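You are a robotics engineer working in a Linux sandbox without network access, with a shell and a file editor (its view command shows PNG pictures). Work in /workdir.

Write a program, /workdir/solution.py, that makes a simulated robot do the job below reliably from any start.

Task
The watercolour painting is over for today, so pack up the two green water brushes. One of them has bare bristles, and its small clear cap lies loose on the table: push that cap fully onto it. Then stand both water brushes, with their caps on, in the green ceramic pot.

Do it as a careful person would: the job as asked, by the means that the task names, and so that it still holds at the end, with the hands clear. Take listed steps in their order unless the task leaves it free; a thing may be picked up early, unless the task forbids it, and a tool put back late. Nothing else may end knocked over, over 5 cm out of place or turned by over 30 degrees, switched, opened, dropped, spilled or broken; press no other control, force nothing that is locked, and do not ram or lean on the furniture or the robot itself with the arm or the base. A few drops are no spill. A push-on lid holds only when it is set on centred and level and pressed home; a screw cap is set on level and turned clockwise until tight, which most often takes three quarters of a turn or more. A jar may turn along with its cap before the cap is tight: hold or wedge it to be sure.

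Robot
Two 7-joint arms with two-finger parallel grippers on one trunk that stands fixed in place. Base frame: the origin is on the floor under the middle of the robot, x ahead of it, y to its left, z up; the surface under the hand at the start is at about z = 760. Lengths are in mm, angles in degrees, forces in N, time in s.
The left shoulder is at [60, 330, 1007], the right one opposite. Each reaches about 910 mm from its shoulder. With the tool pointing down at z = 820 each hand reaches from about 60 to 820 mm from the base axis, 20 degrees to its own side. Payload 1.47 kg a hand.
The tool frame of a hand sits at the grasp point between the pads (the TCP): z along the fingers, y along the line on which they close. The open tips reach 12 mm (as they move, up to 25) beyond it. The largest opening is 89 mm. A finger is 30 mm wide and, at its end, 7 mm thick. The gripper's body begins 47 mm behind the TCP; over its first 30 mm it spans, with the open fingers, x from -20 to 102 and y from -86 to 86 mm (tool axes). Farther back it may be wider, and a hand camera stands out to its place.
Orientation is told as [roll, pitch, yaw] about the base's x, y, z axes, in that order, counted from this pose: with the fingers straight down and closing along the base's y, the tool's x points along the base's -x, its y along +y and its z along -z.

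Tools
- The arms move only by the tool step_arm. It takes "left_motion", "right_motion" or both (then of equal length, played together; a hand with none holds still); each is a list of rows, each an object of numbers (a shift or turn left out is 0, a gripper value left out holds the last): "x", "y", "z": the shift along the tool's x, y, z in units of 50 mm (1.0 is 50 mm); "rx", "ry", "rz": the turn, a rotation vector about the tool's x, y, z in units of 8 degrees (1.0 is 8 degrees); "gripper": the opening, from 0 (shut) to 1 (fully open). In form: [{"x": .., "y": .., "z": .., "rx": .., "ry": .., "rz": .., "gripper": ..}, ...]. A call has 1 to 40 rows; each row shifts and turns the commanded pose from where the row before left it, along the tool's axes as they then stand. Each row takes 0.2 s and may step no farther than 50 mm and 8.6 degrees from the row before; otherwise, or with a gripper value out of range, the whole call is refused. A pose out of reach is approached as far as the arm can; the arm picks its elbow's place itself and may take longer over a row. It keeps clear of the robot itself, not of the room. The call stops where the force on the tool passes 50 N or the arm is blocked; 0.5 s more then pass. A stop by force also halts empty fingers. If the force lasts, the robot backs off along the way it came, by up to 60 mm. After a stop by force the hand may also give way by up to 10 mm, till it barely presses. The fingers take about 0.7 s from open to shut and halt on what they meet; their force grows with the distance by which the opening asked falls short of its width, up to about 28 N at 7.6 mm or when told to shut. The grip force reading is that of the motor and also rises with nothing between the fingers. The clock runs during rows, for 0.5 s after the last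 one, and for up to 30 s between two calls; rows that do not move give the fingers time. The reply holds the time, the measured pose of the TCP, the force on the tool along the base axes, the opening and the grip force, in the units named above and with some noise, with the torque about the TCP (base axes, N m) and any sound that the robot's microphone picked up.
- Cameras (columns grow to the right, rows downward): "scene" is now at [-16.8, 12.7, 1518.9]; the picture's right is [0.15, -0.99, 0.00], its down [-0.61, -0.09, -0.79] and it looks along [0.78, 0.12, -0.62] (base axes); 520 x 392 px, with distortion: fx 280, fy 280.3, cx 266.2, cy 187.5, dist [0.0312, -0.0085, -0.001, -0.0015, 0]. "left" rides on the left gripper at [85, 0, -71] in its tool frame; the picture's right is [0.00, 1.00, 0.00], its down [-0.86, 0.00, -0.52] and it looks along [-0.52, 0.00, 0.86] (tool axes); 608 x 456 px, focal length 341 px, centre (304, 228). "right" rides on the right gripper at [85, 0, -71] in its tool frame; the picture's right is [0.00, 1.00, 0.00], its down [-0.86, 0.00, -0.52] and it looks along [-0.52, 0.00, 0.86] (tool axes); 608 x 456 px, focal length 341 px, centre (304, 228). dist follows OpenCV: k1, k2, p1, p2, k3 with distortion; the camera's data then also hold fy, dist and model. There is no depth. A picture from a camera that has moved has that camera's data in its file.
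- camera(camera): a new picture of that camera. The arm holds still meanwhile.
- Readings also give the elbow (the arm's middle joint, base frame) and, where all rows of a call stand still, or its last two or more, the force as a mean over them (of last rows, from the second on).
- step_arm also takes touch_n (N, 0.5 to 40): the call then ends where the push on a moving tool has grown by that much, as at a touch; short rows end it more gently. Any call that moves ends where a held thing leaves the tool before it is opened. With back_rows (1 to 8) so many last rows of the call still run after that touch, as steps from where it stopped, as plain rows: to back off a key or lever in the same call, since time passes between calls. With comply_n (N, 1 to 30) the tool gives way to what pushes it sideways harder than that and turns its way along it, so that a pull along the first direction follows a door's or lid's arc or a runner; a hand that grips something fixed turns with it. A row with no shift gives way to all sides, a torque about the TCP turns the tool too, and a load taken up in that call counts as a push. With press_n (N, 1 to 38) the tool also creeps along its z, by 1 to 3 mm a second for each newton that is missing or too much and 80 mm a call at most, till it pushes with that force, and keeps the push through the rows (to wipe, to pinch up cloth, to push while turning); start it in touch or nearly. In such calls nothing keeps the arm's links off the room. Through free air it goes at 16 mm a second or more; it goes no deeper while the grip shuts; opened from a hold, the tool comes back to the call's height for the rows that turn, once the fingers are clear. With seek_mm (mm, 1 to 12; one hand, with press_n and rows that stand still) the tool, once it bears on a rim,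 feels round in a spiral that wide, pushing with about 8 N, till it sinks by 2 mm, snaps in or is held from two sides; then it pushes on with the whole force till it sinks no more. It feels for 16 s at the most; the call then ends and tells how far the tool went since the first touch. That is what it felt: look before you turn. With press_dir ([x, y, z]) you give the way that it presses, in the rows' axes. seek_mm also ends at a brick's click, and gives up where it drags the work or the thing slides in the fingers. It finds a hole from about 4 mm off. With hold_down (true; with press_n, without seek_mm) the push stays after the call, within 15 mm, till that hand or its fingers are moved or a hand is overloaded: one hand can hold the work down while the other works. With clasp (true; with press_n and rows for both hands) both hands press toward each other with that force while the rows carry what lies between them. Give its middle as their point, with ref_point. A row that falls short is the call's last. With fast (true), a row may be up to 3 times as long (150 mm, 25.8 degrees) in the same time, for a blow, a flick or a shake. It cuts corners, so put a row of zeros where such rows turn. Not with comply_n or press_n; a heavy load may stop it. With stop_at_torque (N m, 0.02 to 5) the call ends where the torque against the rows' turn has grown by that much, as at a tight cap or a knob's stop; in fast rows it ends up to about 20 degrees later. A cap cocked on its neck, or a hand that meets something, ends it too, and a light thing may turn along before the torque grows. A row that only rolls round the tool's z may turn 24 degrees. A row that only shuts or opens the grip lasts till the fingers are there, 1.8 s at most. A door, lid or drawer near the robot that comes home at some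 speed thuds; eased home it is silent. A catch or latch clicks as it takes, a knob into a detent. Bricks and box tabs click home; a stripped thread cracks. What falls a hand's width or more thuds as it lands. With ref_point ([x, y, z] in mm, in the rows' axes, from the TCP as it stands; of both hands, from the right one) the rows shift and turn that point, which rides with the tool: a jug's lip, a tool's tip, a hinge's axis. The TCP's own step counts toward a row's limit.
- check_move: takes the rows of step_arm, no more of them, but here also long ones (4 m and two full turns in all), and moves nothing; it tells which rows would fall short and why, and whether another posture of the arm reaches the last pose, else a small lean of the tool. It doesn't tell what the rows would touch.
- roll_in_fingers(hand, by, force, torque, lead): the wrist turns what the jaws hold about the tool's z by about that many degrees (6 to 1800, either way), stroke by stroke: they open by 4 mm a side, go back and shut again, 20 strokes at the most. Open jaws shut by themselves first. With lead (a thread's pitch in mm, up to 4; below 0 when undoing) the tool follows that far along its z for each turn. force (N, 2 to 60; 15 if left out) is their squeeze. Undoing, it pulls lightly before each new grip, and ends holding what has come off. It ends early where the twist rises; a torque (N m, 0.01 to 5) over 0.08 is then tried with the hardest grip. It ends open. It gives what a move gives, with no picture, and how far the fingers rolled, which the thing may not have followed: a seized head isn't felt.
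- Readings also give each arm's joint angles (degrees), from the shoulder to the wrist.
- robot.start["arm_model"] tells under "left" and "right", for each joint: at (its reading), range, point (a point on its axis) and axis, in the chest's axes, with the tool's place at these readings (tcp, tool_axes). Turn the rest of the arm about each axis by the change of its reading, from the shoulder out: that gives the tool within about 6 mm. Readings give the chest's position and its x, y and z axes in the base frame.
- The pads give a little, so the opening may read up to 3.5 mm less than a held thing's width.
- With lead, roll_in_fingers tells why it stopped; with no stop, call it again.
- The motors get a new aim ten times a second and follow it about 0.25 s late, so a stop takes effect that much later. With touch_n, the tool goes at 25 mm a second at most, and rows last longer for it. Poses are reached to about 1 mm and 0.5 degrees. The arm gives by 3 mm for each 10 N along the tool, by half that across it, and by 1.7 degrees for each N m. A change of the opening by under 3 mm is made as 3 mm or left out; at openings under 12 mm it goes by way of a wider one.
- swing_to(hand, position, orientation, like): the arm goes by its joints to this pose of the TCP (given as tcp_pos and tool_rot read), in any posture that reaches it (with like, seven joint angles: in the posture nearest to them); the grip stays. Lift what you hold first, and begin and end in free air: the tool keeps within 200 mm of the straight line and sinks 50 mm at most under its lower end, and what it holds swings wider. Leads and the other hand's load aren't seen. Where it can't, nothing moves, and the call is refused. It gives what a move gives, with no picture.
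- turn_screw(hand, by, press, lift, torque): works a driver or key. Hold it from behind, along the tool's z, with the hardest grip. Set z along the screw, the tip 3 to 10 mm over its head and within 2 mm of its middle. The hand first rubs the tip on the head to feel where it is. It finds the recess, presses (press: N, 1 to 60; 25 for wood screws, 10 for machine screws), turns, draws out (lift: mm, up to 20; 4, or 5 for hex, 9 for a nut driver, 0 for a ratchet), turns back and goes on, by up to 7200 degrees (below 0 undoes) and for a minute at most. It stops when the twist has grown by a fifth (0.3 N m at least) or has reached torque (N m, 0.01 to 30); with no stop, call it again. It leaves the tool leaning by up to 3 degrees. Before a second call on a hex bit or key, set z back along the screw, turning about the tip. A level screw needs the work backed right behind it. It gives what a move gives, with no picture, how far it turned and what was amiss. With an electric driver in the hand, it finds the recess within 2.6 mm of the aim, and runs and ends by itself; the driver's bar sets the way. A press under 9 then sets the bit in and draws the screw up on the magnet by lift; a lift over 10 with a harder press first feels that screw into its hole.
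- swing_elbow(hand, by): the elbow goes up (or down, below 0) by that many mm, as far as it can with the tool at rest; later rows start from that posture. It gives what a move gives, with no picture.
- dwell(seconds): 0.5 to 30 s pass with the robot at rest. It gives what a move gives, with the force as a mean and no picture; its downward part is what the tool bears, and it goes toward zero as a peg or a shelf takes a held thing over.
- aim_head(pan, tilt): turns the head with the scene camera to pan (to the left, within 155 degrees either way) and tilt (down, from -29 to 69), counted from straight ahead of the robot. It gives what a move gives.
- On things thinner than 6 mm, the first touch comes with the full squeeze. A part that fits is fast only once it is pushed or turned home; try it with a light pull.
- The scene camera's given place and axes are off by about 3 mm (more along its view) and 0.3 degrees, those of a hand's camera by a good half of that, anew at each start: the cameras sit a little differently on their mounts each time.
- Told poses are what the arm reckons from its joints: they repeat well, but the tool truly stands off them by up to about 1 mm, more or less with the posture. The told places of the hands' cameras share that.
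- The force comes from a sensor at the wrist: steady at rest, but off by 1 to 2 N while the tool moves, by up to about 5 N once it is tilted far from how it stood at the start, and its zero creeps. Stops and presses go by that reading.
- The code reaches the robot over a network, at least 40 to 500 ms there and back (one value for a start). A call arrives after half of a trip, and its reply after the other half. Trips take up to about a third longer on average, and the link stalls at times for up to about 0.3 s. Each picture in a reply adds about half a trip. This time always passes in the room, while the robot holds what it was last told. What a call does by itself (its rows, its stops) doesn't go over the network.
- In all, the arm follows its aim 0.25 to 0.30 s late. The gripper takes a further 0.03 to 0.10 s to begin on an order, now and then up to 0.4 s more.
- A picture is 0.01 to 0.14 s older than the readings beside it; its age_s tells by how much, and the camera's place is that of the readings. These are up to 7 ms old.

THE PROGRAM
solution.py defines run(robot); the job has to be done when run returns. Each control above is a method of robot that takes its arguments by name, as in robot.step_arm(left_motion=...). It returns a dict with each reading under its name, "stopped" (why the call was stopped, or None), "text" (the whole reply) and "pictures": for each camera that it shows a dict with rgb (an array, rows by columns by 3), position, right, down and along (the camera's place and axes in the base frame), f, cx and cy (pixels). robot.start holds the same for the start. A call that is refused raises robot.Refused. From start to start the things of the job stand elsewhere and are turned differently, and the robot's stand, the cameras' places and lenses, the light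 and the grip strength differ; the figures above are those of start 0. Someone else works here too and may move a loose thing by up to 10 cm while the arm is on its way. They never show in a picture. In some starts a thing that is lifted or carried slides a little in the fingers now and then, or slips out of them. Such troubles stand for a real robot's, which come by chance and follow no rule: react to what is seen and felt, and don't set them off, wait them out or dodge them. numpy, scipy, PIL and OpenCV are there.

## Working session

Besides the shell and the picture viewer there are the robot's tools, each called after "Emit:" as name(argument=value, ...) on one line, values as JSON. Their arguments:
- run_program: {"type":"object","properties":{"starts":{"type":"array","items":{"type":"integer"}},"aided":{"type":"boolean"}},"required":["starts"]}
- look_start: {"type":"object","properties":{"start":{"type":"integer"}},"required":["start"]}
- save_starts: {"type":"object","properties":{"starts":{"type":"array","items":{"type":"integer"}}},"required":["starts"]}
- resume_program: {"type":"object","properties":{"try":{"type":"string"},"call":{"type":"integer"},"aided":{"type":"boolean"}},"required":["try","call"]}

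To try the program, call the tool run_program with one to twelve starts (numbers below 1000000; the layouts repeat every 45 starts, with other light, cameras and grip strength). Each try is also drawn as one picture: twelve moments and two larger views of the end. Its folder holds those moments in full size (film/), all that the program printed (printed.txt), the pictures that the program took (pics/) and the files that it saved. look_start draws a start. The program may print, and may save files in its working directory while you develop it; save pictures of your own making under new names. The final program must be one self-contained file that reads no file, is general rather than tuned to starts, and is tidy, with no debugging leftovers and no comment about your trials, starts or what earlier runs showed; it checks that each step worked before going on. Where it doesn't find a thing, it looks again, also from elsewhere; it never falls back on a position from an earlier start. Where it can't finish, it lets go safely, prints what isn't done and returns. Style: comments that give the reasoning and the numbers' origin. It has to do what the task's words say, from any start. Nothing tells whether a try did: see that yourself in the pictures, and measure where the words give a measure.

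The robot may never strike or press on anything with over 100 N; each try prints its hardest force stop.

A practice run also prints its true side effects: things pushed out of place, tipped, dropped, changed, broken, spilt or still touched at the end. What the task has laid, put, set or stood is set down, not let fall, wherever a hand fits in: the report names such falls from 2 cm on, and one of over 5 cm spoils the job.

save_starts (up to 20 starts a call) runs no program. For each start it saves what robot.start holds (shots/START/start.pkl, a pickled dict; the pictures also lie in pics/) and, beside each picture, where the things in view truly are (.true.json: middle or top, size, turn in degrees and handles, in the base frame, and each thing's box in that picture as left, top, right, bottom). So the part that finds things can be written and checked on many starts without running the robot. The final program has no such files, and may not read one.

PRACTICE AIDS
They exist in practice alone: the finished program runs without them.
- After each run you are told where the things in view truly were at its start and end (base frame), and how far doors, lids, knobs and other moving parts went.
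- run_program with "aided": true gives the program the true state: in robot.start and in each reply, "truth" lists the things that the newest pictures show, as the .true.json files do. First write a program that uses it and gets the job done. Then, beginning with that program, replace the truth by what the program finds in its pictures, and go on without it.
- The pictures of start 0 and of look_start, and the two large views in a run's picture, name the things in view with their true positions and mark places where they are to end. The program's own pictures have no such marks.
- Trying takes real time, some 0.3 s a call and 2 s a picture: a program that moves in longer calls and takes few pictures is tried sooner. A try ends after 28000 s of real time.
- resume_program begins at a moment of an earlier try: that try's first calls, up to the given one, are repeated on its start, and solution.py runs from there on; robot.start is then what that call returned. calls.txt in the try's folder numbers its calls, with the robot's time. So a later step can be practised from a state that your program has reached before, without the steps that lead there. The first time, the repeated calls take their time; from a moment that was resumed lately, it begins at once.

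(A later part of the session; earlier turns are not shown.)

```bash
cd /workdir && cat src/45_scene.py src/60_cap.py
```

```text
# -------------------------------------------------------------------- scene

LOOSE, SLIPPED_ON, HOME = range(3)  # how far the capping is known to have got


def thinned(points, step):
    return np.unique(np.round(points / step), axis=0) * step


class Scene:
    """What has been seen on the table."""

    def __init__(self):
        self.clutter = np.zeros((0, 3))  # points on things that are not the job's
        self.felt = np.zeros((0, 3))  # points where a finger met something unseen
        self.not_caps = np.zeros((0, 3))  # places where the cap seemed to be, but could not be taken
        self.wood = np.zeros((0, 3))  # points of bare table
        self.black = np.zeros((0, 3))  # black points at its level: a cord, for all that can be told
        self.pot = None  # the middle of its rim
        self.lying = []
        self.standing = []
        self.cap_state = LOOSE
        self.last_seen = {}  # by name; a search begins there

    def absorb(self, pair, closely):
        """Take in two pictures from side by side."""
        points = relief(*pair)
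        # Under 7 mm a height can't be told from noise, so there the colour has to tell.
        level = points[np.abs(points[:, 2] - TABLE) < 7]
        red, _, blue = pair[0].colours(level).T
        black = red < 0.3 * np.median(pair[0].soft[:FINGER_ROW, :, 0])  # darker than knots and most joints
        self.wood = thinned(np.vstack([self.wood, level[red > 1.08 * blue][::4]]), 10)
        self.black = thinned(np.vstack([self.black, level[black]]), 5)
        # What is seen from above is taken to be solid down to the table.
        columns = np.vstack([thinned(points, 3) - down * Z for down in range(0, 200, 18)])
        self.clutter = thinned(np.vstack([self.clutter, columns[columns[:, 2] > TABLE + 7]]), 3)

        pot, score = max(map(find_pot, pair), key=lambda found: found[1])
        if score > 0.6:
            self.pot = pot
        found = [(*fit, view) for view in pair for fit in find_brushes(view, [b.rod for b in self.brushes()])]
        for rod, _, view in sorted(found, key=lambda fit: fit[1]):
            self.note_brush(rod, view, closely)
        self.forget_own()

    def note_brush(self, rod, view, closely):
        """A brush replaces the one known at its place, or else the one that was seen longest ago."""
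        at_rim = view.onto_level(view.project(rod.at(50)), POT_RIM)
        if self.pot is not None and np.linalg.norm(at_rim - self.pot) < POT_OUTER:
            return  # it is seen through the pot's mouth
        same = [b for b in self.brushes() if b.rod.distance(rod.at([20, 80]), BRUSH_LENGTH).max() < 12]
        whole = view.shows(rod.at([0, 125])).all()
        if same and (not whole or same[0].seen_closely and not closely):
            return
        paleness = seat_paleness(view, rod)
        brush = Thing(CAPPED if paleness > RINGED else BARE, rod, closely and whole, paleness)
        self.lying = [t for t in self.lying if t not in same] + [brush]
        if len(self.brushes()) + len(self.standing) > 2:
            self.lying.remove(self.brushes()[0])
        if self.cap_state == LOOSE and len(self.brushes()) == 2:  # then just one of them is bare
            darker, paler = sorted(self.brushes(), key=lambda b: b.paleness)
            darker.kind, paler.kind = BARE, CAPPED

    def note_cap(self, pair, lenience):
        """The likeliest cap in two close pictures becomes the known one; failing that, gives the near misses.

        The bar is lower near the place where it was last seen, and rises with each miss at a place.
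        """
        near_misses = []
        for rod, score in sorted(find_caps(pair, [b.rod for b in self.brushes()]), key=lambda found: -found[1]):
            cap = Thing(CAP, rod, True)
            away = np.linalg.norm(cap.middle() - self.last_seen.get("cap", np.inf))
            misses = np.sum(rod.distance(self.not_caps, CAP_LENGTH) < 15)
            if score > SURE_CAP - lenience - 0.2 * max(0, 1 - away / 250) + 0.15 * misses:
                self.lying = self.brushes() + [cap]
                self.forget_own()
                if score > SURE_CAP:
                    self.expect(cap)
                return []
            if score > SURE_CAP - 0.4:  # that much is lost where a cap is seen from aside
                near_misses.append(cap.middle())
        return near_misses

    def expect(self, thing):
        self.last_seen["cap" if thing.kind is CAP else "brush"] = np.r_[thing.middle()[:2], TABLE]

    def lose(self, thing):
        """It is not where it was thought to lie, or can't be had there; so it must be looked for again."""
        self.lying.remove(thing)
        if thing.kind is CAP:
            self.not_caps = np.vstack([self.not_caps, thing.middle()])
        else:
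            self.expect(thing)

    def lose_pot(self):
        self.last_seen["pot"], self.pot = self.pot, None

    def forget_own(self):
        """The job's own things are known by their shapes, and leave no clutter behind when they go."""
        keep = np.ones(len(self.clutter), bool)
        flat = self.clutter * [1, 1, 0]
        for thing in self.lying:
            shadow = Rod(thing.rod.start * [1, 1, 0], thing.rod.way * [1, 1, 0])
            keep &= shadow.distance(flat, thing.kind.length + 6) > 15
        if self.pot is not None:
            keep &= np.linalg.norm(flat - self.pot * [1, 1, 0], axis=1) > POT_OUTER + 25
        self.clutter = self.clutter[keep]

    def near_edge(self):
        """The x at which the table begins; the few points before it are mismatches."""
        return float(np.percentile(self.wood[:, 0], 2))

    def brushes(self):
        return [thing for thing in self.lying if thing.kind is not CAP]

    def cap(self):
        return next((thing for thing in self.lying if thing.kind is CAP), None)

    def bare_brush(self):
        return next((thing for thing in self.lying if thing.kind is BARE), None)

    def points(self, near, reach, but=None):
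        """All obstacles within that reach of a place."""
        parts = [self.clutter, self.felt] + [t.surface() for t in self.lying + self.standing if t is not but]
        if self.pot is not None:
            rim = np.vstack([r * heading(np.arange(0, 360, 8.0)) for r in (POT_INNER, POT_OUTER)])
            parts += [self.pot + rim - down * Z for down in range(0, 100, 10)]
        points = np.vstack(parts)
        return points[np.linalg.norm((points - near)[:, :2], axis=1) < reach]


def room(pose, opening, load, points):
    """Least distance from a gripper and what it holds to the points and to the table."""
    gaps = [clearance(pose, opening, points), lowest(pose, opening) - TABLE]
    if load:
        rod = load.rod.in_base(pose)
        gaps += [rod.distance(points, load.kind.length).min(initial=99) - 8,
                 rod.at([0, load.kind.length])[:, 2].min() - 8 - TABLE]
    return min(gaps)


def first_reachable(arm, options, other=None, tries=150, toll=lambda option: 0):
    """Of (cost, poses, ...) options the one with the least cost and strain together, or None.

    The toll is a further cost that takes long to work out, and so is asked only for the promising ones.
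    """
    best, least = None, np.inf
    for option in sorted(options, key=lambda option: option[0]):
        if option[0] >= least or tries == 0:
            break
        cost = option[0] + toll(option)
        if cost < least:
            strain, tries = arm.posture(option[1], other)[0], tries - 1
            if strain < 3 and cost + strain < least:
                best, least = option, cost + strain
    return best

    # -- putting the cap on

    def cap_pose(self, cap_hand, holder, gap, back=0.0):
        """Pose of the cap's hand with the mouth that far from its seat, or drawn back from there.

        The hands stand a quarter turn apart round the brush, so that
        each camera sees the sideways error to which the other is blind.
        """
        brush = self.held[OTHER[cap_hand]].rod.in_base(holder)
        pointing = -SIDE[cap_hand] * holder.R[:, 1]
        return pose_for(self.held[cap_hand].rod, Rod(brush.at(SEAT + gap) - back * pointing, brush.way), pointing)

    def showing_pose(self, cap_hand, holder, back=0.0):
        """Pose of the cap's hand that shows the mouth to the other hand's camera, beside the bristles."""
        shown = Rod(np.array([60, (28 + back) * SIDE[cap_hand], 42]), turn(Y, -60) @ X)
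        return pose_for(self.held[cap_hand].rod, shown.in_base(holder), -SIDE[cap_hand] * holder.R[:, 1])

    def plan_meeting(self, brush_hand, cap_hand):
        """Pose of the brush's hand for the capping: where what slips falls only a little, and onto the table."""
        # With the brush aslant, neither wrist has to bring its camera round to the robot's
        # side; with its hand leaning to its own side, the arms stay apart.
        way = heading(135 * SIDE[cap_hand])
        pointing = turn(way, -20 * SIDE[cap_hand]) @ -Z
        options = []
        for seat in itertools.product((400, 450, 500, 550), range(-160, 161, 80), (880, 920, 970, 1020)):
            seat = np.array(seat, float)
            holder = pose_for(self.held[brush_hand].rod, Rod(seat - SEAT * way, way), pointing)
            poses = [self.showing_pose(cap_hand, holder, 60), self.cap_pose(cap_hand, holder, 45, 28),
                     self.cap_pose(cap_hand, holder, 0)]
            points = self.scene.points(seat, 400)
            work = [(brush_hand, holder)] + [(cap_hand, pose) for pose in poses]
            if all(room(pose, 30, self.held[hand], points) > 30 for hand, pose in work):
                over_pot = max(0, 150 - np.linalg.norm((seat - self.scene.pot)[:2]))
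                over_edge = max(0, self.scene.near_edge() + 200 - seat[0])
                cost = (seat[2] - TABLE) / 60 + (over_pot + over_edge) / 30 + np.linalg.norm(seat[:2] - [520, 0]) / 300
                options.append((cost + self.rig.arms[brush_hand].posture([holder])[0], poses, holder))
        best = first_reachable(self.rig.arms[cap_hand], options)
        if best is None:
            raise Trouble("there is no room to bring the hands together")
        return best[2]

    def measure_cap(self, brush_hand, cap_hand):
        """Its own camera gives the line of sight to the mouth; the other, how deep it sits in the fingers."""
        rig, cap = self.rig, self.held[cap_hand]
        self.check_hold(cap_hand)
        view = self.check_hold(brush_hand).within(rig.pose(cap_hand))
        across = unit(np.cross(Z, view.eye - cap.rod.start))
        seen, score = fit_rod(ring_likeness, [view], cap.rod, 0, (9 * Z, 7 * across))
        if score < 0.45:
            raise Trouble("the cap's mouth can't be made out")
        sight = cap.rod.start - EYE - rig.mounts[cap_hand]
        cap.rod = Rod(cap.rod.start + sight * (seen.start[2] - cap.rod.start[2]) / sight[2], cap.rod.way)

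    def check_grips(self, brush_hand, cap_hand):
        """Both must still lie so that the pads bear the push and keep out of the way."""
        cap, brush = self.held[cap_hand].rod, self.held[brush_hand].rod
        square = -3.5 < cap.start[0] - PAD_HALF < 7 and cap.start[2] < PAD_TIP - 2.5 and abs(cap.way[2]) < 0.25
        # The cap tapers, so the opening tells of a long slide too: at the mouth it reads 12 to 12.5.
        if not square or self.rig.width(cap_hand) < 11.5:
            raise Trouble("the cap has shifted in the fingers")
        middle = -brush.start @ brush.way
        if not (50 < middle < 80 and brush.at(middle)[2] < PAD_TIP - 2 and abs(brush.way[2]) < 0.3):
            raise Trouble("the brush has shifted in the fingers")

    def measure_brush(self, brush_hand, cap_hand):
        """From the cap's camera, which sees bristles and mouth in one picture, and from the side."""
        cap, brush = self.held[cap_hand], self.held[brush_hand]
        view = self.rig.look(cap_hand)
        cap.rod, ring = fit_rod(mouth_likeness, [view.within(view.tool)], cap.rod, 0, (3 * X, 2 * Y), trust=0.08)
        brush.rod, score = fit_rod(brush_likeness, [view.within(self.rig.pose(brush_hand))], brush.rod, SEAT,
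                                   (5 * X, 8 * Z), (0.1 * Z,), first=4000)
        if min(ring, score) < 0.25:
            raise Trouble("the brush can't be made out before the cap")

    def gap(self, brush_hand, cap_hand):
        brush, cap = (self.held[hand].rod.in_base(self.rig.pose(hand)) for hand in (brush_hand, cap_hand))
        return float((cap.start - brush.at(SEAT)) @ brush.way)

    def line_up(self, brush_hand, cap_hand):
        """The line of the brush as it is now held; nothing may be touching the cap's hand."""
        holder = self.rig.pose(brush_hand)
        poses = {brush_hand: holder, cap_hand: self.cap_pose(cap_hand, holder, 0)}
        way = self.held[brush_hand].rod.in_base(holder).way
        return Line(brush_hand, cap_hand, way, poses, self.rig.mean_force(cap_hand))

    def thread(self, brush_hand, cap_hand):
        """Line the two up and slip the cap over the bristles; tells whether it got as far as its seat."""
        rig = self.rig
        clear = BRUSH_LENGTH - SEAT + 9
        rig.settle(cap_hand, self.showing_pose(cap_hand, rig.pose(brush_hand)))
        self.measure_cap(brush_hand, cap_hand)
        self.check_grips(brush_hand, cap_hand)
        holder = rig.pose(brush_hand)
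        rig.settle(cap_hand, self.cap_pose(cap_hand, holder, clear + 6, 28), self.cap_pose(cap_hand, holder, clear))
        self.measure_brush(brush_hand, cap_hand)
        holder = rig.pose(brush_hand)
        rig.settle(cap_hand, self.cap_pose(cap_hand, holder, clear - 4), within=0.5)
        line = self.line_up(brush_hand, cap_hand)
        # The rim catches on the bristles about 27 mm before the seat, on the nib
        # at 9 to 13 and on the spigot at 6 or 7; only a touch later than that is the seat.
        for _ in range(2):
            rig.move(cap_hand, self.cap_pose(cap_hand, holder, -4), step=4, touch_n=3.5)
            if self.gap(brush_hand, cap_hand) < 4.5:
                self.press(line, 7)  # enough to keep it there when the fingers open
                self.press(line, 0)
                return True
        self.draw_apart(brush_hand, cap_hand)
        return False

    def draw_apart(self, brush_hand, cap_hand):
        holder, clear = self.rig.pose(brush_hand), BRUSH_LENGTH - SEAT + 15
        self.rig.move(cap_hand, *(self.cap_pose(cap_hand, holder, clear, back) for back in (0, 30)), step=20)

    def press(self, line, wanted):
        """Push the hands together along the line (or pull) until the force is as wanted or something gives.

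        A wrist gives about 0.4 mm and 0.13 degrees for each newton, which would cock the cap;
        so the force goes up some 3 N at a time, and each step puts both hands back in line.
        Tells the force that was borne at the end.
        """
        rig = self.rig

        def force():
            return float((rig.read(line.cap_hand, "wrist_force") - line.unloaded) @ line.way)

        def span():
            return (rig.pose(line.cap_hand).p - rig.pose(line.brush_hand).p) @ line.way

        unloading = wanted == 0
        least, most = span() - 20, span() + 3
        for _ in range(32):
            if abs(wanted - force()) < 0.6 or not (unloading or least < span() < most):
                break
            if force() > 8:  # in firm touch: the snap takes 2 mm, and more is a slide in the fingers
                least = max(least, span() - 3.5)
            step = np.clip(0.45 * (wanted - force()), -3.5, 1.6)
            motions = {}
            for hand, sign in ((line.cap_hand, -1), (line.brush_hand, 1)):
                now, start = rig.pose(hand), line.poses[hand]
                goal = start.shifted(line.way * ((now.p - start.p) @ line.way + sign * step))
                motions[hand + "_motion"] = rows_along([now, goal]) + [{}]
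            reply = rig.call("step_arm", **motions)
            if not unloading and (reply["stopped"] or reply.get("heard")):
                line.snapped = "snap" in str(reply.get("heard"))
                break
        return force()

    def regrip(self, brush_hand, cap_hand, s):
        """Open the cap's hand, take it along the brush till the pads' middle is at s, and shut it; gives the line."""
        rig = self.rig
        rig.grip(cap_hand, 32)  # wide enough to pass the end of a cocked cap
        self.check_hold(brush_hand, rig.look(cap_hand))  # a push may have moved the brush in the fingers
        self.held[cap_hand] = cap_in_fingers(s - SEAT)
        goal = self.cap_pose(cap_hand, rig.pose(brush_hand), 0)
        abreast = goal.shifted(goal.to_tool(rig.pose(cap_hand).p)[0] * goal.R[:, 0])
        rig.settle(cap_hand, abreast, goal)
        line = self.line_up(brush_hand, cap_hand)
        rig.grip(cap_hand, 0)
        return line

    def push_home(self, brush_hand, cap_hand):
        """Seat the cap; tells whether it went home and then bears a light pull."""
        for last_try in (False, False, True):
            # A push fit takes up to about 35 N, which is also where the cap slides through the pads.
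            # The edge of the shut fingers on its end can't slide, and lets the cap line itself up.
            line = self.regrip(brush_hand, cap_hand, SEAT + CAP_LENGTH + PAD_HALF + 7)
            firm = self.press(line, 44) > 37 or line.snapped  # the robot stops itself at 50 N
            self.press(line, 0)
            # A loose cap may jam and bear the pull too, so that test alone is only the last resort.
            if firm or last_try:
                # The pads keep clear of the collar; a seated cap bears 5 N at least.
                line = self.regrip(brush_hand, cap_hand, SEAT + PAD_HALF + 4)
                if self.rig.width(cap_hand) < 5:
                    raise Trouble("the cap has come off")
                holds = self.press(line, -3.6) < -2.8
                self.press(line, 0 if holds else 5)
                if holds:
                    return True
        return False

    def withdraw(self, hand):
        """Let go of what the other hand holds too, and back away from it."""
        self.let_go(hand)
        now = self.rig.pose(hand)
        self.rig.move(hand, now.shifted(-70 * now.R[:, 2]))

    def put_cap_on(self, brush_hand, cap_hand):
        """Ends with the capped brush in the cap's hand. If that hand comes empty, the cap is on and is only pressed."""
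        rig = self.rig
        is_on = self.held[cap_hand] is None
        if is_on:  # the moves are planned as for a cap in the working grip
            self.held[cap_hand] = cap_in_fingers(CAP.holds[0])
        holder = self.plan_meeting(brush_hand, cap_hand)
        self.travel(brush_hand, holder)
        self.travel(cap_hand, self.showing_pose(cap_hand, holder, 60), self.cap_pose(cap_hand, holder, 45, 28),
                    self.cap_pose(cap_hand, holder, 0), beside=True)
        if is_on:
            rig.settle(cap_hand, self.cap_pose(cap_hand, holder, 45, 28))
        elif not any(self.thread(brush_hand, cap_hand) for _ in range(3)):
            raise Trouble("the cap does not go over the bristles")
        self.scene.cap_state = SLIPPED_ON
        try:
            holds = self.push_home(brush_hand, cap_hand)
            if holds:
                # A cap that was on already may be the other brush's own, so then the doubt stays.
                self.scene.cap_state = SLIPPED_ON if is_on else HOME
                self.regrip(brush_hand, cap_hand, CAPPED.holds[0])
        except Trouble:
            self.withdraw(cap_hand)
            raise
        if not holds:
            self.draw_apart(brush_hand, cap_hand)
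            raise Trouble("the cap does not hold")
        cap = self.held[cap_hand].rod
        self.held[cap_hand] = Thing(CAPPED, Rod(cap.at(-SEAT), cap.way))
        self.withdraw(brush_hand)
```

```bash
cd /workdir && cat src/50_job.py
```

```text
# ---------------------------------------------------------------------- job

HIGH, CLOSE = 420, 270  # heights of the camera over the table: for the overview, and to tell clear plastic

Grasp = namedtuple("Grasp", "cost poses hold opening proper hand")


def cap_in_fingers(s):
    """A cap that lies square in the fingers, 8 mm in from their tips, with the pads' middle at s."""
    return Thing(CAP, Rod(np.array([s, 0, PAD_TIP - 8]), -X))


def ways_into_pot(pot, direction, lean, aside):
    """Three ways for a brush into the pot, as lists of rods, each with a cost for how far it could fall.

    At best the brush comes level and low, and rises only beside the pot. Its tail goes over the mouth
    and sinks, while it tips up about a point just over the rim. It ends leaning in the given direction,
    so that it has only a few millimetres left to tip onto the rim, and so that the hand stays above the rim.
    """
    toward = heading(direction)
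    # At the rim, 26 mm from the middle leaves the collar 4 mm of air; 18 mm higher up, the belly has 7.
    pivot = pot + aside * heading(direction + 90) + np.sqrt(26 ** 2 - aside ** 2) * toward + 18 * Z
    inward = (POT_RIM - POT_FLOOR) * np.tan(np.radians(lean))
    slopes = np.tan(np.radians((90 - lean) * np.array([0, 0.3, 0.55, 0.75, 0.9, 1])))
    tipping = [Rod(pivot - inward * (toward + slope * Z), unit(toward + slope * Z)) for slope in slopes]
    beside = tipping[0].shifted((POT_OUTER + 38 - (tipping[0].start - pot) @ toward) * toward)
    end = tipping[-1].shifted(-18 * Z)
    return [(0, [beside.shifted(-68 * Z), beside, *tipping, end]),
            (1.5, [beside, *tipping, end]),
            (3, [end.shifted(130 * Z), tipping[-1], end])]


@dataclass
class Line:
    """The common axis of brush and cap while they are pushed together."""
    brush_hand: str
    cap_hand: str
    way: np.ndarray
    poses: dict  # a pose on the line for each hand
    unloaded: np.ndarray  # what the cap's hand reads when nothing pushes on it
    snapped: bool = False


class Job:
    def __init__(self, robot):
        self.rig = Rig(robot)
        self.scene = Scene()
        self.held = {hand: None for hand in HANDS}
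        self.surveyed = False
        self.failed_from = []  # the camera's place at each grasp that failed, so that the next one differs
        self.pot_hand = None  # set once the other one has found no way into the pot
        self.pot_in_doubt = False  # it seemed to have been moved when the brush came

    # -- getting about

    def obstacles(self, hand, near, reach=400, but=None):
        """Points of all that this hand must keep clear of: the scene, the other hand and its load."""
        other, load = self.rig.pose(OTHER[hand]), self.held[OTHER[hand]]
        own = [hand_points(self.rig.width(OTHER[hand]))] + ([load.surface()] if load else [])
        return np.vstack([self.scene.points(near, reach, but), other.to_base(np.vstack(own))])

    def travel(self, hand, goal, *later, beside=False):
        """Take a hand to the goal, in a posture that suits the later poses too.

        The other hand first makes way, unless the two are to work beside each other.
        """
        rig, arm = self.rig, self.rig.arms[hand]
        joints = arm.posture([goal, *later])[1]
        if joints is None:
            raise Trouble(f"the {hand} arm can't reach {goal.p.round()}")
        now = rig.pose(hand)
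        if not beside:
            level = (goal.p - now.p) * [1, 1, 0]
            straight, length = Rod(now.p * [1, 1, 0], unit(level + 1e-6 * X)), np.linalg.norm(level)
            # Each gripper, with its camera and wrist, reaches about 150 mm round its grasp point.
            self.make_way(OTHER[hand], lambda pose: straight.distance(pose.p * [1, 1, 0], length) > 310)
        arm.balked.append(joints)  # until it has got there
        for way in itertools.islice(self.ways(hand, goal, joints), 4):
            if "fall short" not in rig.call("check_move", **{hand + "_motion": rows_along([now, *way, goal])})["text"]:
                break
        else:
            # A swing by the joints goes wide and may sink 50 mm, so it is made well above everything.
            way, up, over = [], *(pose.shifted(max(0, 1060 - pose.p[2]) * Z) for pose in (now, goal))
            rig.move(hand, arm.drawn_in(up, rig.read(hand, "joint angles")) or up)
            over = arm.drawn_in(over, joints) or goal
            rig.swing(hand, over, arm.solve(over, joints))
        rig.settle(hand, *way, goal, within=2.5)
        arm.balked.pop()

    def ways(self, hand, goal, joints):
        """Clear ways to the goal, each as its raised start, its middle and its raised end.

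        The lowest come first, so that what slips from the fingers does not fall far.
        """
        rig, arm = self.rig, self.rig.arms[hand]
        now = rig.pose(hand)
        points = self.obstacles(hand, (now.p + goal.p) / 2, np.linalg.norm(goal.p - now.p) / 2 + 330)
        # The wrist can't turn on for ever: going by the tool's axes halfway
        # between the two postures takes it the way round that its joints allow.
        postures = np.linspace(rig.read(hand, "joint angles"), joints, 3)
        halfway = arm.forward(postures[1])[0].R

        def gap(pose):
            return room(pose, rig.width(hand), self.held[hand], points)

        def clear(poses, least=24):  # the arm lags behind its aim, and so cuts corners
            return all(gap(pose) > least for pose in poses)

        @functools.cache
        def raised(is_goal, height):
            end = goal if is_goal else now
            pose = arm.drawn_in(end.shifted((height - end.p[2]) * Z), postures[2 * is_goal])
            # Right at an end there may be little room; rising from it must not leave much less.
            return pose and clear([pose]) and clear(between(end, pose, 25), min(gap(end), 12) - 4) and pose

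        heights = itertools.product(*(np.arange(end.p[2], max(end.p[2] + 1, 1180), 35) for end in (now, goal)))
        for first, last in sorted(heights, key=lambda pair: sum(pair) + max(pair)):
            up, over = raised(False, first), raised(True, last)
            middle = up and over and arm.drawn_in(Pose((up.p + over.p) / 2, halfway), postures[1])
            if middle and clear(through([up, middle, over], 25)):
                yield up, middle, over

    def make_way(self, hand, clear):
        """An empty hand parks; a laden one goes no farther than it must, and stays low and over the table."""
        now, load = self.rig.pose(hand), self.held[hand]
        if clear(now):
            return
        options = []
        if load:
            points = self.scene.points(now.p, 900)
            for ahead, aside, up in itertools.product((0, -80, -160, 80), range(40, 601, 40), (0, 50, 100)):
                pose = now.shifted([ahead, aside * SIDE[hand], up])
                if (clear(pose) and pose.p[0] > self.scene.near_edge() + 120
                        and room(pose, self.rig.width(hand), load, points) > 25):
                    options.append(((abs(ahead) + aside + 2 * up) / 100, [pose]))
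        best = first_reachable(self.rig.arms[hand], options)
        if best:
            self.travel(hand, *best[1], beside=True)
        else:
            self.park(hand)

    def park(self, hand):
        """Out to its own side, where the other arm never comes."""
        waiting = Pose(np.array([450, 560 * SIDE[hand], 990.0]), axes(X, -Z))
        if np.linalg.norm(self.rig.pose(hand).p - waiting.p) > 40:
            self.travel(hand, waiting, beside=True)

    @staticmethod
    def hand_for(point):
        return "left" if point[1] > 0 else "right"

    # -- looking

    def pair_over(self, point, height):
        """Two pictures straight down on a place, 90 mm apart across the grain of the table."""
        free = [hand for hand in HANDS if not self.held[hand]]
        hand = self.hand_for(point) if len(free) == 2 else free[0]
        place = np.r_[point[:2], TABLE]
        points, options = self.scene.points(place, 400), []
        # Far out, the camera keeps nearer to the robot and looks ahead; over tall things it keeps higher.
        for slant, higher in itertools.product((0, -12, -24, 12), (0, 50, 100)):
            poses = [viewpoint(place + aside * Y, 0, slant, height + higher) for aside in (45, -45)]
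            if min(room(pose, WIDE_OPEN, None, points) for pose in poses) > 25:
                options.append((abs(slant) / 5 + higher / 10, poses))
        poses = first_reachable(self.rig.arms[hand], options)
        if poses is None:
            return None
        if self.rig.width(hand) < WIDE_OPEN - 3:
            self.travel(hand, poses[1][0])
            self.rig.grip(hand, WIDE_OPEN)
        views = []
        for pose in sorted(poses[1], key=lambda pose: np.linalg.norm(pose.p - self.rig.pose(hand).p)):
            self.travel(hand, pose)
            views.append(self.rig.look(hand))
        return views

    @staticmethod
    def stations(first, height):
        """Places from which to see all the table within reach, nearest to the first one first."""
        steps = np.mgrid[-4:5, -4:5, 0:1].reshape(3, -1).T * [0.52 * height, 1.08 * height, 0]
        places = first + steps[np.argsort(np.linalg.norm(steps, axis=1), kind="stable")]
        return [first] + [p for p in places[1:] if 300 < p[0] < 860 and abs(p[1]) < 560]

    def survey(self):
        """Map the table from high up; the same pictures show each camera's error of place and of colour."""
        rig = self.rig
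        for hand in HANDS:
            rig.mounts[hand], rig.gains[hand] = np.zeros(3), np.ones(3)
            pairs = list(filter(None, (self.pair_over(np.array([x, 230 * SIDE[hand]]), HIGH) for x in (370, 580, 790))))
            views = [view for pair in pairs for view in pair]
            rig.mounts[hand], rig.gains[hand] = mount_error(views), colour_gains(views)
            for pair in pairs:
                corrected = [View(view.picture, rig.mounts[hand], rig.gains[hand]) for view in pair]
                self.scene.absorb(corrected, closely=False)
        self.surveyed = True

    def inspect(self, point, height=CLOSE, lenience=0.0):
        """Look at a place again; from close by, for the cap as well. Gives the places worth a look of their own."""
        pair = self.pair_over(point, height)
        if pair:
            self.scene.absorb(pair, closely=height == CLOSE)
            if height == CLOSE and self.scene.bare_brush():
                return self.scene.note_cap(pair, lenience)
        return []

    def search(self, what, found, height):
        """Go over the table up to three times, each time from other places and less choosily."""
        first = self.scene.last_seen.get(what, np.array([580, 0, TABLE]))
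        for aside, lenience in ((0, 0.0), (1, 0.2), (-1, 0.4)):
            places, visited = self.stations(first + aside * height * np.array([-0.17, 0.36, 0]), height), []
            while places:
                place = places.pop(0)
                if all(np.linalg.norm(place - other) > 30 for other in visited):
                    visited.append(place)
                    places = self.inspect(place, height, lenience) + places
                if found():
                    return
        raise Missing(f"the {what} is nowhere to be seen")

    # -- taking and laying down

    def plan_grasp(self, hand, thing):
        """The working grip if there is room and reach for it, else any that lets the thing be moved, or None."""
        kind, rod = thing.kind, thing.rod
        points = self.scene.points(thing.middle(), 260, but=thing)

        def toll(grasp):
            if clearance(grasp.poses[0], grasp.opening, points, 12) < 2:
                return np.inf  # only from there on does the hand go by touch
            near = np.concatenate([distances(pose, grasp.opening, points, 12) for pose in between(*grasp.poses, 35)])
            gap, in_the_way = near.min(initial=12), np.sum(near < 1)  # a few points may be mere mismatches
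            eye = grasp.poses[0].to_base(EYE)
            hidden = Rod(eye, unit(rod.at(grasp.hold) - eye)).distance(points, 140).min(initial=99) < 8
            failures = sum(np.exp(-np.linalg.norm(eye - place) / 30) for place in self.failed_from)
            # Sight and aim together err by up to 2.5 mm; more room than that is only a comfort.
            return (12 - gap) / 5 + 3 * max(0, 3 - gap) + in_the_way / 2 + 5 * hidden + 2.5 * failures

        options = []
        for s, facing, lean, roll in itertools.product(kind.holds, (1, -1), range(-40, 41, 8), range(-14, 15, 7)):
            x = unit(rod.way * [1, 1, 0]) * facing
            R = turn(x, roll) @ turn(np.cross(x, Z), lean) @ axes(x, -Z)
            opening = 2 * kind.radius(s) + 7
            # The fingers pass the rod until their lowest corner meets the table.
            corner = (box_corners(hand_boxes(opening)[:1]) @ R.T)[:, 2].min()
            pose = Pose(rod.at(s) - (TABLE - corner - rod.at(s)[2]) / -R[2, 2] * R[:, 2], R)
            if between_pads(pose, thing):  # a leaning pad has only a corner down, and may miss it
                proper = (s == kind.holds[0] and facing == kind.facing
                          and abs(lean) <= kind.lean and abs(roll) <= kind.roll)
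                cost = abs(lean) / 16 + abs(roll) / 10 + abs(s - kind.holds[0]) / kind.length * 2 + 3 * (not proper)
                options.append(Grasp(cost, [pose.shifted(-70 * R[:, 2]), pose], s, opening, proper, hand))
        return first_reachable(self.rig.arms[hand], options, tries=400, toll=toll)

    def sight(self, hand, thing):
        """Make sure, from right above, that a thing still lies there, and just where."""
        kind = thing.kind
        thing.rod, score = fit_lying(kind.likeness, [self.rig.look(hand)], thing.rod, kind.length / 3, 7, 0.18)
        if score < kind.least:
            raise Trouble(f"the {kind.name} is not at {thing.middle()[:2].round()}")

    def close_on(self, thing, grasp):
        """Go down on a thing by sight and by feel, and shut the fingers."""
        rig, hand, goal = self.rig, grasp.hand, grasp.poses[1]
        held = thing.rod.in_tool(goal)
        for back in (30, 16):
            # The grasp follows the thing as closer pictures place it better.
            self.sight(hand, thing)
            goal = pose_for(held, thing.rod, goal.R[:, 2])
            above = goal.shifted(-back * goal.R[:, 2])
            if rig.move(hand, above, touch_n=6):
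                break
            rig.settle(hand, above)
        else:
            self.feel_down(hand, goal, goal.R[:, 2])
        early = (goal.p - rig.pose(hand).p) @ goal.R[:, 2]
        if early > 4:
            # Something unseen is under a fingertip. If it is as low as a cord, the pads may still reach deep enough.
            tips = [(x, side * (grasp.opening + PAD_THICK) / 2, PAD_TIP) for x in (-12, 0, 12) for side in (1, -1)]
            self.scene.felt = np.vstack([self.scene.felt, rig.pose(hand).to_base(tips)])
            if not between_pads(rig.pose(hand), thing):
                raise Trouble(f"a finger met something {early:.0f} mm above the table")
        rig.move(hand, rig.pose(hand).shifted(0.6 * Z))
        if abs(rig.grip(hand, 0) - 2 * thing.kind.radius(-held.start @ held.way)) > 4:
            raise Trouble(f"the fingers did not close on the {thing.kind.name}")

    def take(self, thing, grasp):
        rig, hand = self.rig, grasp.hand
        self.failed_from.append(grasp.poses[0].to_base(EYE))  # until it has worked
        self.travel(hand, *grasp.poses)
        rig.grip(hand, grasp.opening)
        try:
            self.close_on(thing, grasp)
        except Trouble:
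            self.scene.lose(thing)
            rig.grip(hand, grasp.opening)
            rig.move(hand, grasp.poses[0])
            raise
        self.scene.lying.remove(thing)
        self.held[hand] = Thing(thing.kind, thing.rod.in_tool(rig.pose(hand)))
        rig.settle(hand, rig.pose(hand).shifted(45 * Z), within=2.5)
        self.check_hold(hand)
        self.failed_from.pop()

    def feel_down(self, hand, goal, way, beyond=6):
        """Creep on until a touch, at most so far beyond the goal; tells how far before the goal that came."""
        def early():
            return (goal.p - self.rig.pose(hand).p) @ way

        for _ in range(2):  # the force is noisy on the move, so an early touch must come twice
            # A stop takes effect a quarter second late, so the rows shrink to 2 mm where the touch is due.
            marks = [goal.shifted(past * way) for past in range(-8, beyond + 1, 2) if past > -early()]
            self.rig.move(hand, *marks, step=5, touch_n=3)
            if early() < 2:
                break
        return early()

    def check_hold(self, hand, *other_views):
        """See how a thing now lies in the fingers, for it may have slid; gives the hand's picture."""
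        thing = self.held[hand]
        if self.rig.width(hand) < 5:
            raise Trouble(f"the {thing.kind.name} has slipped out")
        view = self.rig.look(hand)
        views = [v.within(view.tool) for v in (view, *other_views)]
        if thing.kind is CAP:
            rod, score = fit_rod(mouth_likeness, views, thing.rod, 0, (14 * X, 2 * Y), (0.25 * Z,), trust=0.08)
            # With its mouth away from the camera, or deep between the pads, the opening alone has to do.
            if thing.rod.way[0] < 0 and score > 0.35:
                thing.rod = rod
            return view
        pivot = -thing.rod.start @ thing.rod.way

        def fit(swung):
            way = unit(thing.rod.way - np.tan(np.radians(swung)) * Z)
            across = np.cross(way, Y)
            return fit_rod(brush_likeness, views, Rod(thing.rod.at(pivot) - pivot * way, way), pivot,
                           (16 * way, 1.5 * Y, 6 * across), (0.04 * Y, 0.25 * across), first=6000)

        rod, score = fit(0)
        if score < 0.5 and thing.kind is CAPPED:  # held by its end, it can swing a long way
            rod, score = max((rod, score), *map(fit, (25, 45, 65)), key=lambda found: found[1])
        if score < 0.3:
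            raise Trouble(f"the {thing.kind.name} can't be made out in the fingers")
        if not other_views:
            # One camera hardly tells depth and pitch, so they stay as known unless that is clearly the worse fit.
            slid, slid_score = fit_rod(brush_likeness, views, thing.rod, pivot, (16 * thing.rod.way, Y), (0.03 * Y,))
            rod = slid if slid_score > score - 0.12 else rod
        thing.rod = rod
        return view

    def lay_down(self, hand, taker):
        """Lay what a hand holds on the nearest bare wood where the taker's working grip has ample room."""
        rig, thing = self.rig, self.held[hand]
        kind, now = thing.kind, rig.pose(hand)
        points, wood = self.scene.points(now.p, 900), cKDTree(self.scene.wood[:, :2])
        nearest = max(370, int(self.scene.near_edge()) + 130)  # a cap that slips rolls up to 70 mm
        options = []
        for x, y, swing in itertools.product(range(nearest, 701, 30), range(30, 421, 30), (0, 45, 90, 135)):
            # With its camera on the inner or far side the hand is nearest to its next pose.
            camera_side = heading((swing - 90) * SIDE[taker])
            grip = np.array([x, y * SIDE[taker], TABLE])
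            way = camera_side * kind.facing
            rod = kind.lying(grip - kind.holds[0] * way, bearing(way))
            if wood.query(rod.at(np.linspace(-25, kind.length + 25, 9))[:, :2])[0].max() > 15:
                continue
            if rod.distance(points, kind.length).min(initial=99) < 35:
                continue
            poses = [pose_for(thing.rod, rod, -Z), Pose(grip + PAD_TIP * Z, axes(camera_side, -Z))]
            near = points[np.linalg.norm(points - grip, axis=1) < 250]
            if min(clearance(pose, 30, near, 25) for pose in poses) < 25:
                continue
            turned = np.linalg.norm(rotation_vector(now.R.T @ poses[0].R))
            by_a_cord = rod.distance(self.scene.black, kind.length).min(initial=99) < 35
            cost = np.linalg.norm(grip - now.p) / 80 + turned / 120 + 4 * by_a_cord
            options.append((cost, [poses[0].shifted(40 * Z), poses[0]], rod))
        best = first_reachable(rig.arms[hand], options)
        if best is None:
            raise Trouble(f"there is no room to lay the {kind.name} down")
        _, (above, goal), rod = best
        # With a thing that has swung in the fingers, these meet the table first.
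        above, goal = (pose.shifted(max(0, TABLE - lowest(goal, 30)) * Z) for pose in (above, goal))
        self.travel(hand, above, goal)
        self.feel_down(hand, goal, -Z, beyond=10)
        self.let_go(hand)
        self.scene.lying.append(Thing(kind, rod))
        self.scene.expect(self.scene.lying[-1])
        rig.move(hand, rig.pose(hand).shifted(60 * Z))

    def let_go(self, hand):
        self.held[hand] = None
        self.rig.grip(hand, self.rig.width(hand) + 10)

    def open_low(self, hand):
        """What slips may get caught behind the pads; so they open over bare wood, just above what may lie there."""
        now = self.rig.pose(hand)
        points, options = self.obstacles(hand, now.p, 700), []
        for spot, side in itertools.product(thinned(self.scene.wood, 40), heading(np.arange(0, 360, 45.0))):
            pose = Pose(np.r_[spot[:2], TABLE + PAD_TIP + 28], axes(side, -Z))
            over_edge = max(0, self.scene.near_edge() + 200 - spot[0])
            options.append((np.linalg.norm(pose.p - now.p) / 80 + over_edge / 30 + 1 - side @ now.R[:, 0], [pose]))
        best = first_reachable(self.rig.arms[hand], options,
                               toll=lambda option: 0 if clearance(*option[1], 30, points) > 40 else np.inf)
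        if best:
            self.travel(hand, *best[1])
        self.rig.grip(hand, 30)

    def tip_over(self, cap):
        """A cap that has landed on end is nudged over with the flat of the shut fingers, toward open table."""
        hand, foot = self.hand_for(cap.middle()), np.r_[cap.middle()[:2], TABLE]
        points = self.scene.points(foot, 250, but=cap)
        options = []
        for way, facing in itertools.product(heading(np.arange(0, 360, 30.0)), (1, -1)):
            # The tips meet it 24 mm up, well above its middle.
            poses = [Pose(foot + ahead * way + (PAD_TIP + up) * Z, axes(facing * np.cross(Z, way), -Z))
                     for ahead, up in ((-32, 70), (-32, 24), (6, 24))]
            gap = min(Rod(foot, way).distance(points, 70).min(initial=40), *(clearance(p, 0, points) for p in poses))
            options.append(((40 - gap) / 8 + 1 - way[0], poses))
        best = first_reachable(self.rig.arms[hand], options)
        self.scene.lose(cap)
        if best is None:
            raise Trouble("the cap stands on end and out of reach")
        self.travel(hand, *best[1])
        self.rig.grip(hand, 0)
        self.rig.move(hand, *best[1][1:], step=8, touch_n=5)
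        self.rig.move(hand, self.rig.pose(hand).shifted(60 * Z))

    def take_properly(self, work):
        """Take each (hand, thing) in its working grip, if there is room and reach for that.

        If not, one thing is only moved to a better place, and the answer is False.
        """
        grasps = [self.plan_grasp(hand, thing) for hand, thing in work]
        for (hand, thing), grasp in zip(work, grasps):
            if not (grasp and grasp.proper):
                grasp = grasp or self.plan_grasp(OTHER[hand], thing)
                if grasp is None:
                    self.scene.lose(thing)
                    raise Trouble(f"neither hand finds a way to take the {thing.kind.name}")
                self.take(thing, grasp)
                self.lay_down(grasp.hand, hand)
                return False
        for (_, thing), grasp in zip(work, grasps):
            self.take(thing, grasp)
        return True
```

```bash
cd /workdir && cat src/70_pot.py
```

```text
    # -- standing a brush in the pot

    def plan_standing(self, hand):
        """The best of the ways into the pot, as the hand's poses and the brush's places; or None."""
        scene, held, now = self.scene, self.held[hand], self.rig.pose(hand)
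        points = scene.points(scene.pot, 400)
        tall = points[points[:, 2] > TABLE + 25]
        in_the_way = cKDTree(np.vstack([scene.felt] + [other.surface() for other in scene.standing]))

        def tightness(gap):
            return (16 - min(gap, 16)) / 6 + max(0, 6 - gap)

        def toll(option):
            _, poses, _, gap = option
            if room(poses[0], 24, held, points) < 24:
                return np.inf
            return tightness(min(gap, *(clearance(pose, 24, tall, 16) for pose in through(poses)))) - tightness(gap)

        options = []
        for direction, lean, aside in itertools.product(range(0, 360, 15), (20, 12), (0, 12, -12, 20, -20)):
            for risk, rods in ways_into_pot(scene.pot, direction, lean, aside):
                swept = [rod.at(np.arange(0, 155, 7.0)) for rod in rods]
                gap = in_the_way.query(np.linspace(swept[:-1], swept[1:], 8), distance_upper_bound=25)[0].min() - 7
                start = rods[0].at(CAPPED.holds[0])
                cost = (risk + tightness(gap) + abs(aside) / 40 + (20 - lean) / 20 + np.linalg.norm(start - now.p) / 400
                        + max(0, scene.near_edge() + 60 - start[0]) / 40)
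                for roll in (0, 30, -30) if gap > -4 else ():
                    # The fingers point across the brush, down or toward the way that it leans.
                    places = [(rod, turn(rod.way, roll) @ np.cross(heading(direction + 90), rod.way)) for rod in rods]
                    poses = [pose_for(held.rod, *place) for place in places]
                    poses.append(poses[-1].shifted(-45 * poses[-1].R[:, 2]))
                    # A hand that comes from its own side leaves the other side to the hand that watches.
                    options.append((cost + abs(roll) / 90 + 1 + places[-1][1][1] * SIDE[hand], poses, places, gap))
        best = first_reachable(self.rig.arms[hand], options, tries=400, toll=toll)
        return best and best[1:3]

    def watch(self, hand, rod):
        """The other hand's pictures of pot and brush from aside: one, or none if it finds no post for that."""
        rig, watcher = self.rig, OTHER[hand]
        aim = (self.scene.pot + rod.at(BRUSH_LENGTH / 2)) / 2
        points, options = self.obstacles(watcher, aim, 600), []
        for turned, slant, distance in itertools.product(range(0, 360, 15), (55, 40, -40, -55), (350, 440)):
            post = viewpoint(aim, bearing(rod.way) + turned, slant, distance)
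            end_on = abs(turned % 180 - 90)
            if end_on <= 60 and room(post, rig.width(watcher), None, points) > 40:
                options.append((end_on / 40 + (55 - abs(slant)) / 20 + (distance - 350) / 150, [post]))
        best = first_reachable(rig.arms[watcher], options, rig.arms[hand].skeleton(rig.read(hand, "joint angles")))
        views = []
        if best:
            with contextlib.suppress(Trouble):  # the brush goes in by touch, so it can do without
                self.travel(watcher, *best[1], beside=True)
                views.append(rig.look(watcher))
        self.park(watcher)
        return views

    def stand(self, hand):
        rig, scene = self.rig, self.scene
        plan = self.plan_standing(hand)
        if plan is None:
            self.pot_hand = OTHER[hand]
            self.lay_down(hand, self.pot_hand)
            return
        poses, places = plan
        self.travel(hand, *poses)
        # The hand that carries sees neither the pot nor the brush's pitch.
        views = self.watch(hand, places[0][0])
        # A look from above tells the pot's place better, so this one may overrule it only once.
        self.pot_in_doubt = not self.pot_in_doubt and not all(shows_pot(view, scene.pot) for view in views)
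        if self.pot_in_doubt:
            scene.lose_pot()
            return  # the next step looks for it
        self.check_hold(hand, *views)
        self.put_in(hand, places)
        self.let_go(hand)
        scene.standing.append(Thing(CAPPED, places[-1][0]))
        scene.expect(scene.standing[-1])
        now = rig.pose(hand)
        rig.move(hand, now.shifted(-45 * now.R[:, 2]), now.shifted(100 * Z - 45 * now.R[:, 2]), step=15)
        self.look_into_pot(380)

    def put_in(self, hand, places):
        """Take the brush through these places, until its tail is felt on the pot's floor."""
        rig = self.rig
        poses = [pose_for(self.held[hand].rod, *place) for place in places]
        inside = next(k for k, (rod, _) in enumerate(places) if k and rod.start[2] < POT_RIM + 15)
        rig.settle(hand, *poses[:inside], within=1.5, step=20)
        # Tilting shifts the force reading by up to 5 N, so only more than that is a touch.
        rig.move(hand, *poses[inside:-1], touch_n=7)
        early = self.feel_down(hand, poses[-1], -Z) if rig.is_at(hand, poses[-2], 5) else np.inf
        if rig.width(hand) > 5:
            # The floor is felt within 4 mm of where it is due; with no touch at all, the tail is outside the pot.
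            if -4.5 < early < 10:
                return
            if early > 0:
                self.scene.felt = np.vstack([self.scene.felt, self.held[hand].rod.in_base(rig.pose(hand)).start])
        rig.move(hand, rig.pose(hand).shifted(110 * Z), step=20)
        self.check_hold(hand)
        raise Trouble("the brush did not get down to the pot's floor")

    def look_into_pot(self, height):
        """What stands in the pot is known from looking, not from having put it there."""
        scene = self.scene
        pair = self.pair_over(scene.pot, height)
        if pair is None:
            raise Trouble("the pot can't be looked into")
        pot, score = max((find_pot(view, scene.pot) for view in pair), key=lambda found: found[1])
        if score < 0.45:
            scene.lose_pot()
            return
        scene.pot = pot
        # A brush is brought here by its cap, so it wears that.
        scene.standing = [Thing(CAPPED, rod) for rod in find_standing(pair, pot)]

    # -- the whole job

    def step(self):
        """Do whatever comes next, going by what is known now."""
        scene = self.scene
        holder = next((hand for hand in HANDS if self.held[hand]), None)
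        unsure = next((thing for thing in scene.lying if not thing.seen_closely), None)
        bare, cap = scene.bare_brush(), scene.cap()

        def both_known():
            return len(scene.brushes()) + len(scene.standing) >= 2

        if not self.surveyed:
            self.survey()
        elif scene.pot is None:
            self.search("pot", lambda: scene.pot is not None, HIGH)
            self.look_into_pot(380)
        elif holder:
            self.stand(holder)
        elif not (scene.brushes() and both_known()):
            self.look_into_pot(340)  # a brush that slipped may have landed in it
            if scene.pot is not None and not both_known():
                self.search("brush", both_known, 380)
        elif unsure:
            self.inspect(unsure.middle())
            if unsure in scene.lying:
                scene.lose(unsure)
        elif bare and not cap:
            self.search("cap", lambda: scene.cap() or not scene.bare_brush(), CLOSE)
        elif bare and abs(cap.rod.way[2]) > 0.5:
            self.tip_over(cap)
        elif bare:
            cap_hand = "left" if cap.middle()[1] > bare.middle()[1] else "right"
            if self.take_properly([(OTHER[cap_hand], bare), (cap_hand, cap)]):
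                self.put_cap_on(OTHER[cap_hand], cap_hand)
        elif scene.cap_state != HOME:
            # Nothing tells the two brushes apart any more, so each has its cap pressed before it goes in.
            brush = scene.brushes()[0]
            brush.kind, hand = BARE, self.hand_for(brush.middle())
            if self.take_properly([(hand, brush)]):
                self.put_cap_on(hand, OTHER[hand])
        else:
            brush = scene.brushes()[0]
            self.take_properly([(self.pot_hand or self.hand_for(brush.middle() + scene.pot), brush)])

    def empty_hands(self):
        """Note what has slipped out, and lay down the rest, so that the next step starts afresh."""
        for hand in HANDS:
            thing = self.held[hand]
            if thing and self.rig.grip(hand, 0) < 5:
                self.held[hand] = None
                self.scene.expect(Thing(thing.kind, thing.rod.in_base(self.rig.pose(hand))))
                if thing.kind is not CAPPED:  # held by its end, a capped brush always tips out
                    self.open_low(hand)
        for hand in HANDS:
            if self.held[hand]:
                self.lay_down(hand, hand)

    def work(self):
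        troubled = False
        for _ in range(60):  # the job takes about ten steps if all goes well
            try:
                if troubled:
                    self.empty_hands()
                troubled = False
                self.step()
            except Trouble as trouble:
                print(f"Trying again: {trouble}.")
                troubled = True
            if not troubled and self.scene.pot is not None and len(self.scene.standing) == 2:
                return
        raise Missing("too many steps went wrong")

    def clear_hands(self):
        """Whatever has happened, end with the hands empty and out of the way."""
        with contextlib.suppress(Trouble):
            self.empty_hands()
        for hand in HANDS:
            with contextlib.suppress(Trouble):
                if self.held[hand]:  # no better place was found: set it down right here
                    now = self.rig.pose(hand)
                    self.feel_down(hand, now.shifted((TABLE - now.p[2]) * Z), -Z)
                    self.withdraw(hand)
                self.park(hand)


def run(robot):
    job = Job(robot)
    try:
        job.work()
    except Missing as reason:
        print(f"Giving up: {reason}.")
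    finally:
        job.clear_hands()
    scene = job.scene
    if len(scene.standing) < 2:
        if scene.cap_state != HOME:
            print("Not done: the cap is not known to be fully on its brush.")
        print(f"Not done: only {len(scene.standing)} of the 2 water brushes are known to stand in the pot.")
```

```bash
cd /workdir && cat src/*.py > solution.py && cp solution.py dev/final_051.py && cp -r src dev/src_051 && python3 -c "import solution; print('ok')" && wc -l solution.py && grep -n "open(\|pickle\|truth\|imwrite" solution.py
```

```text
ok
1941 solution.py
```

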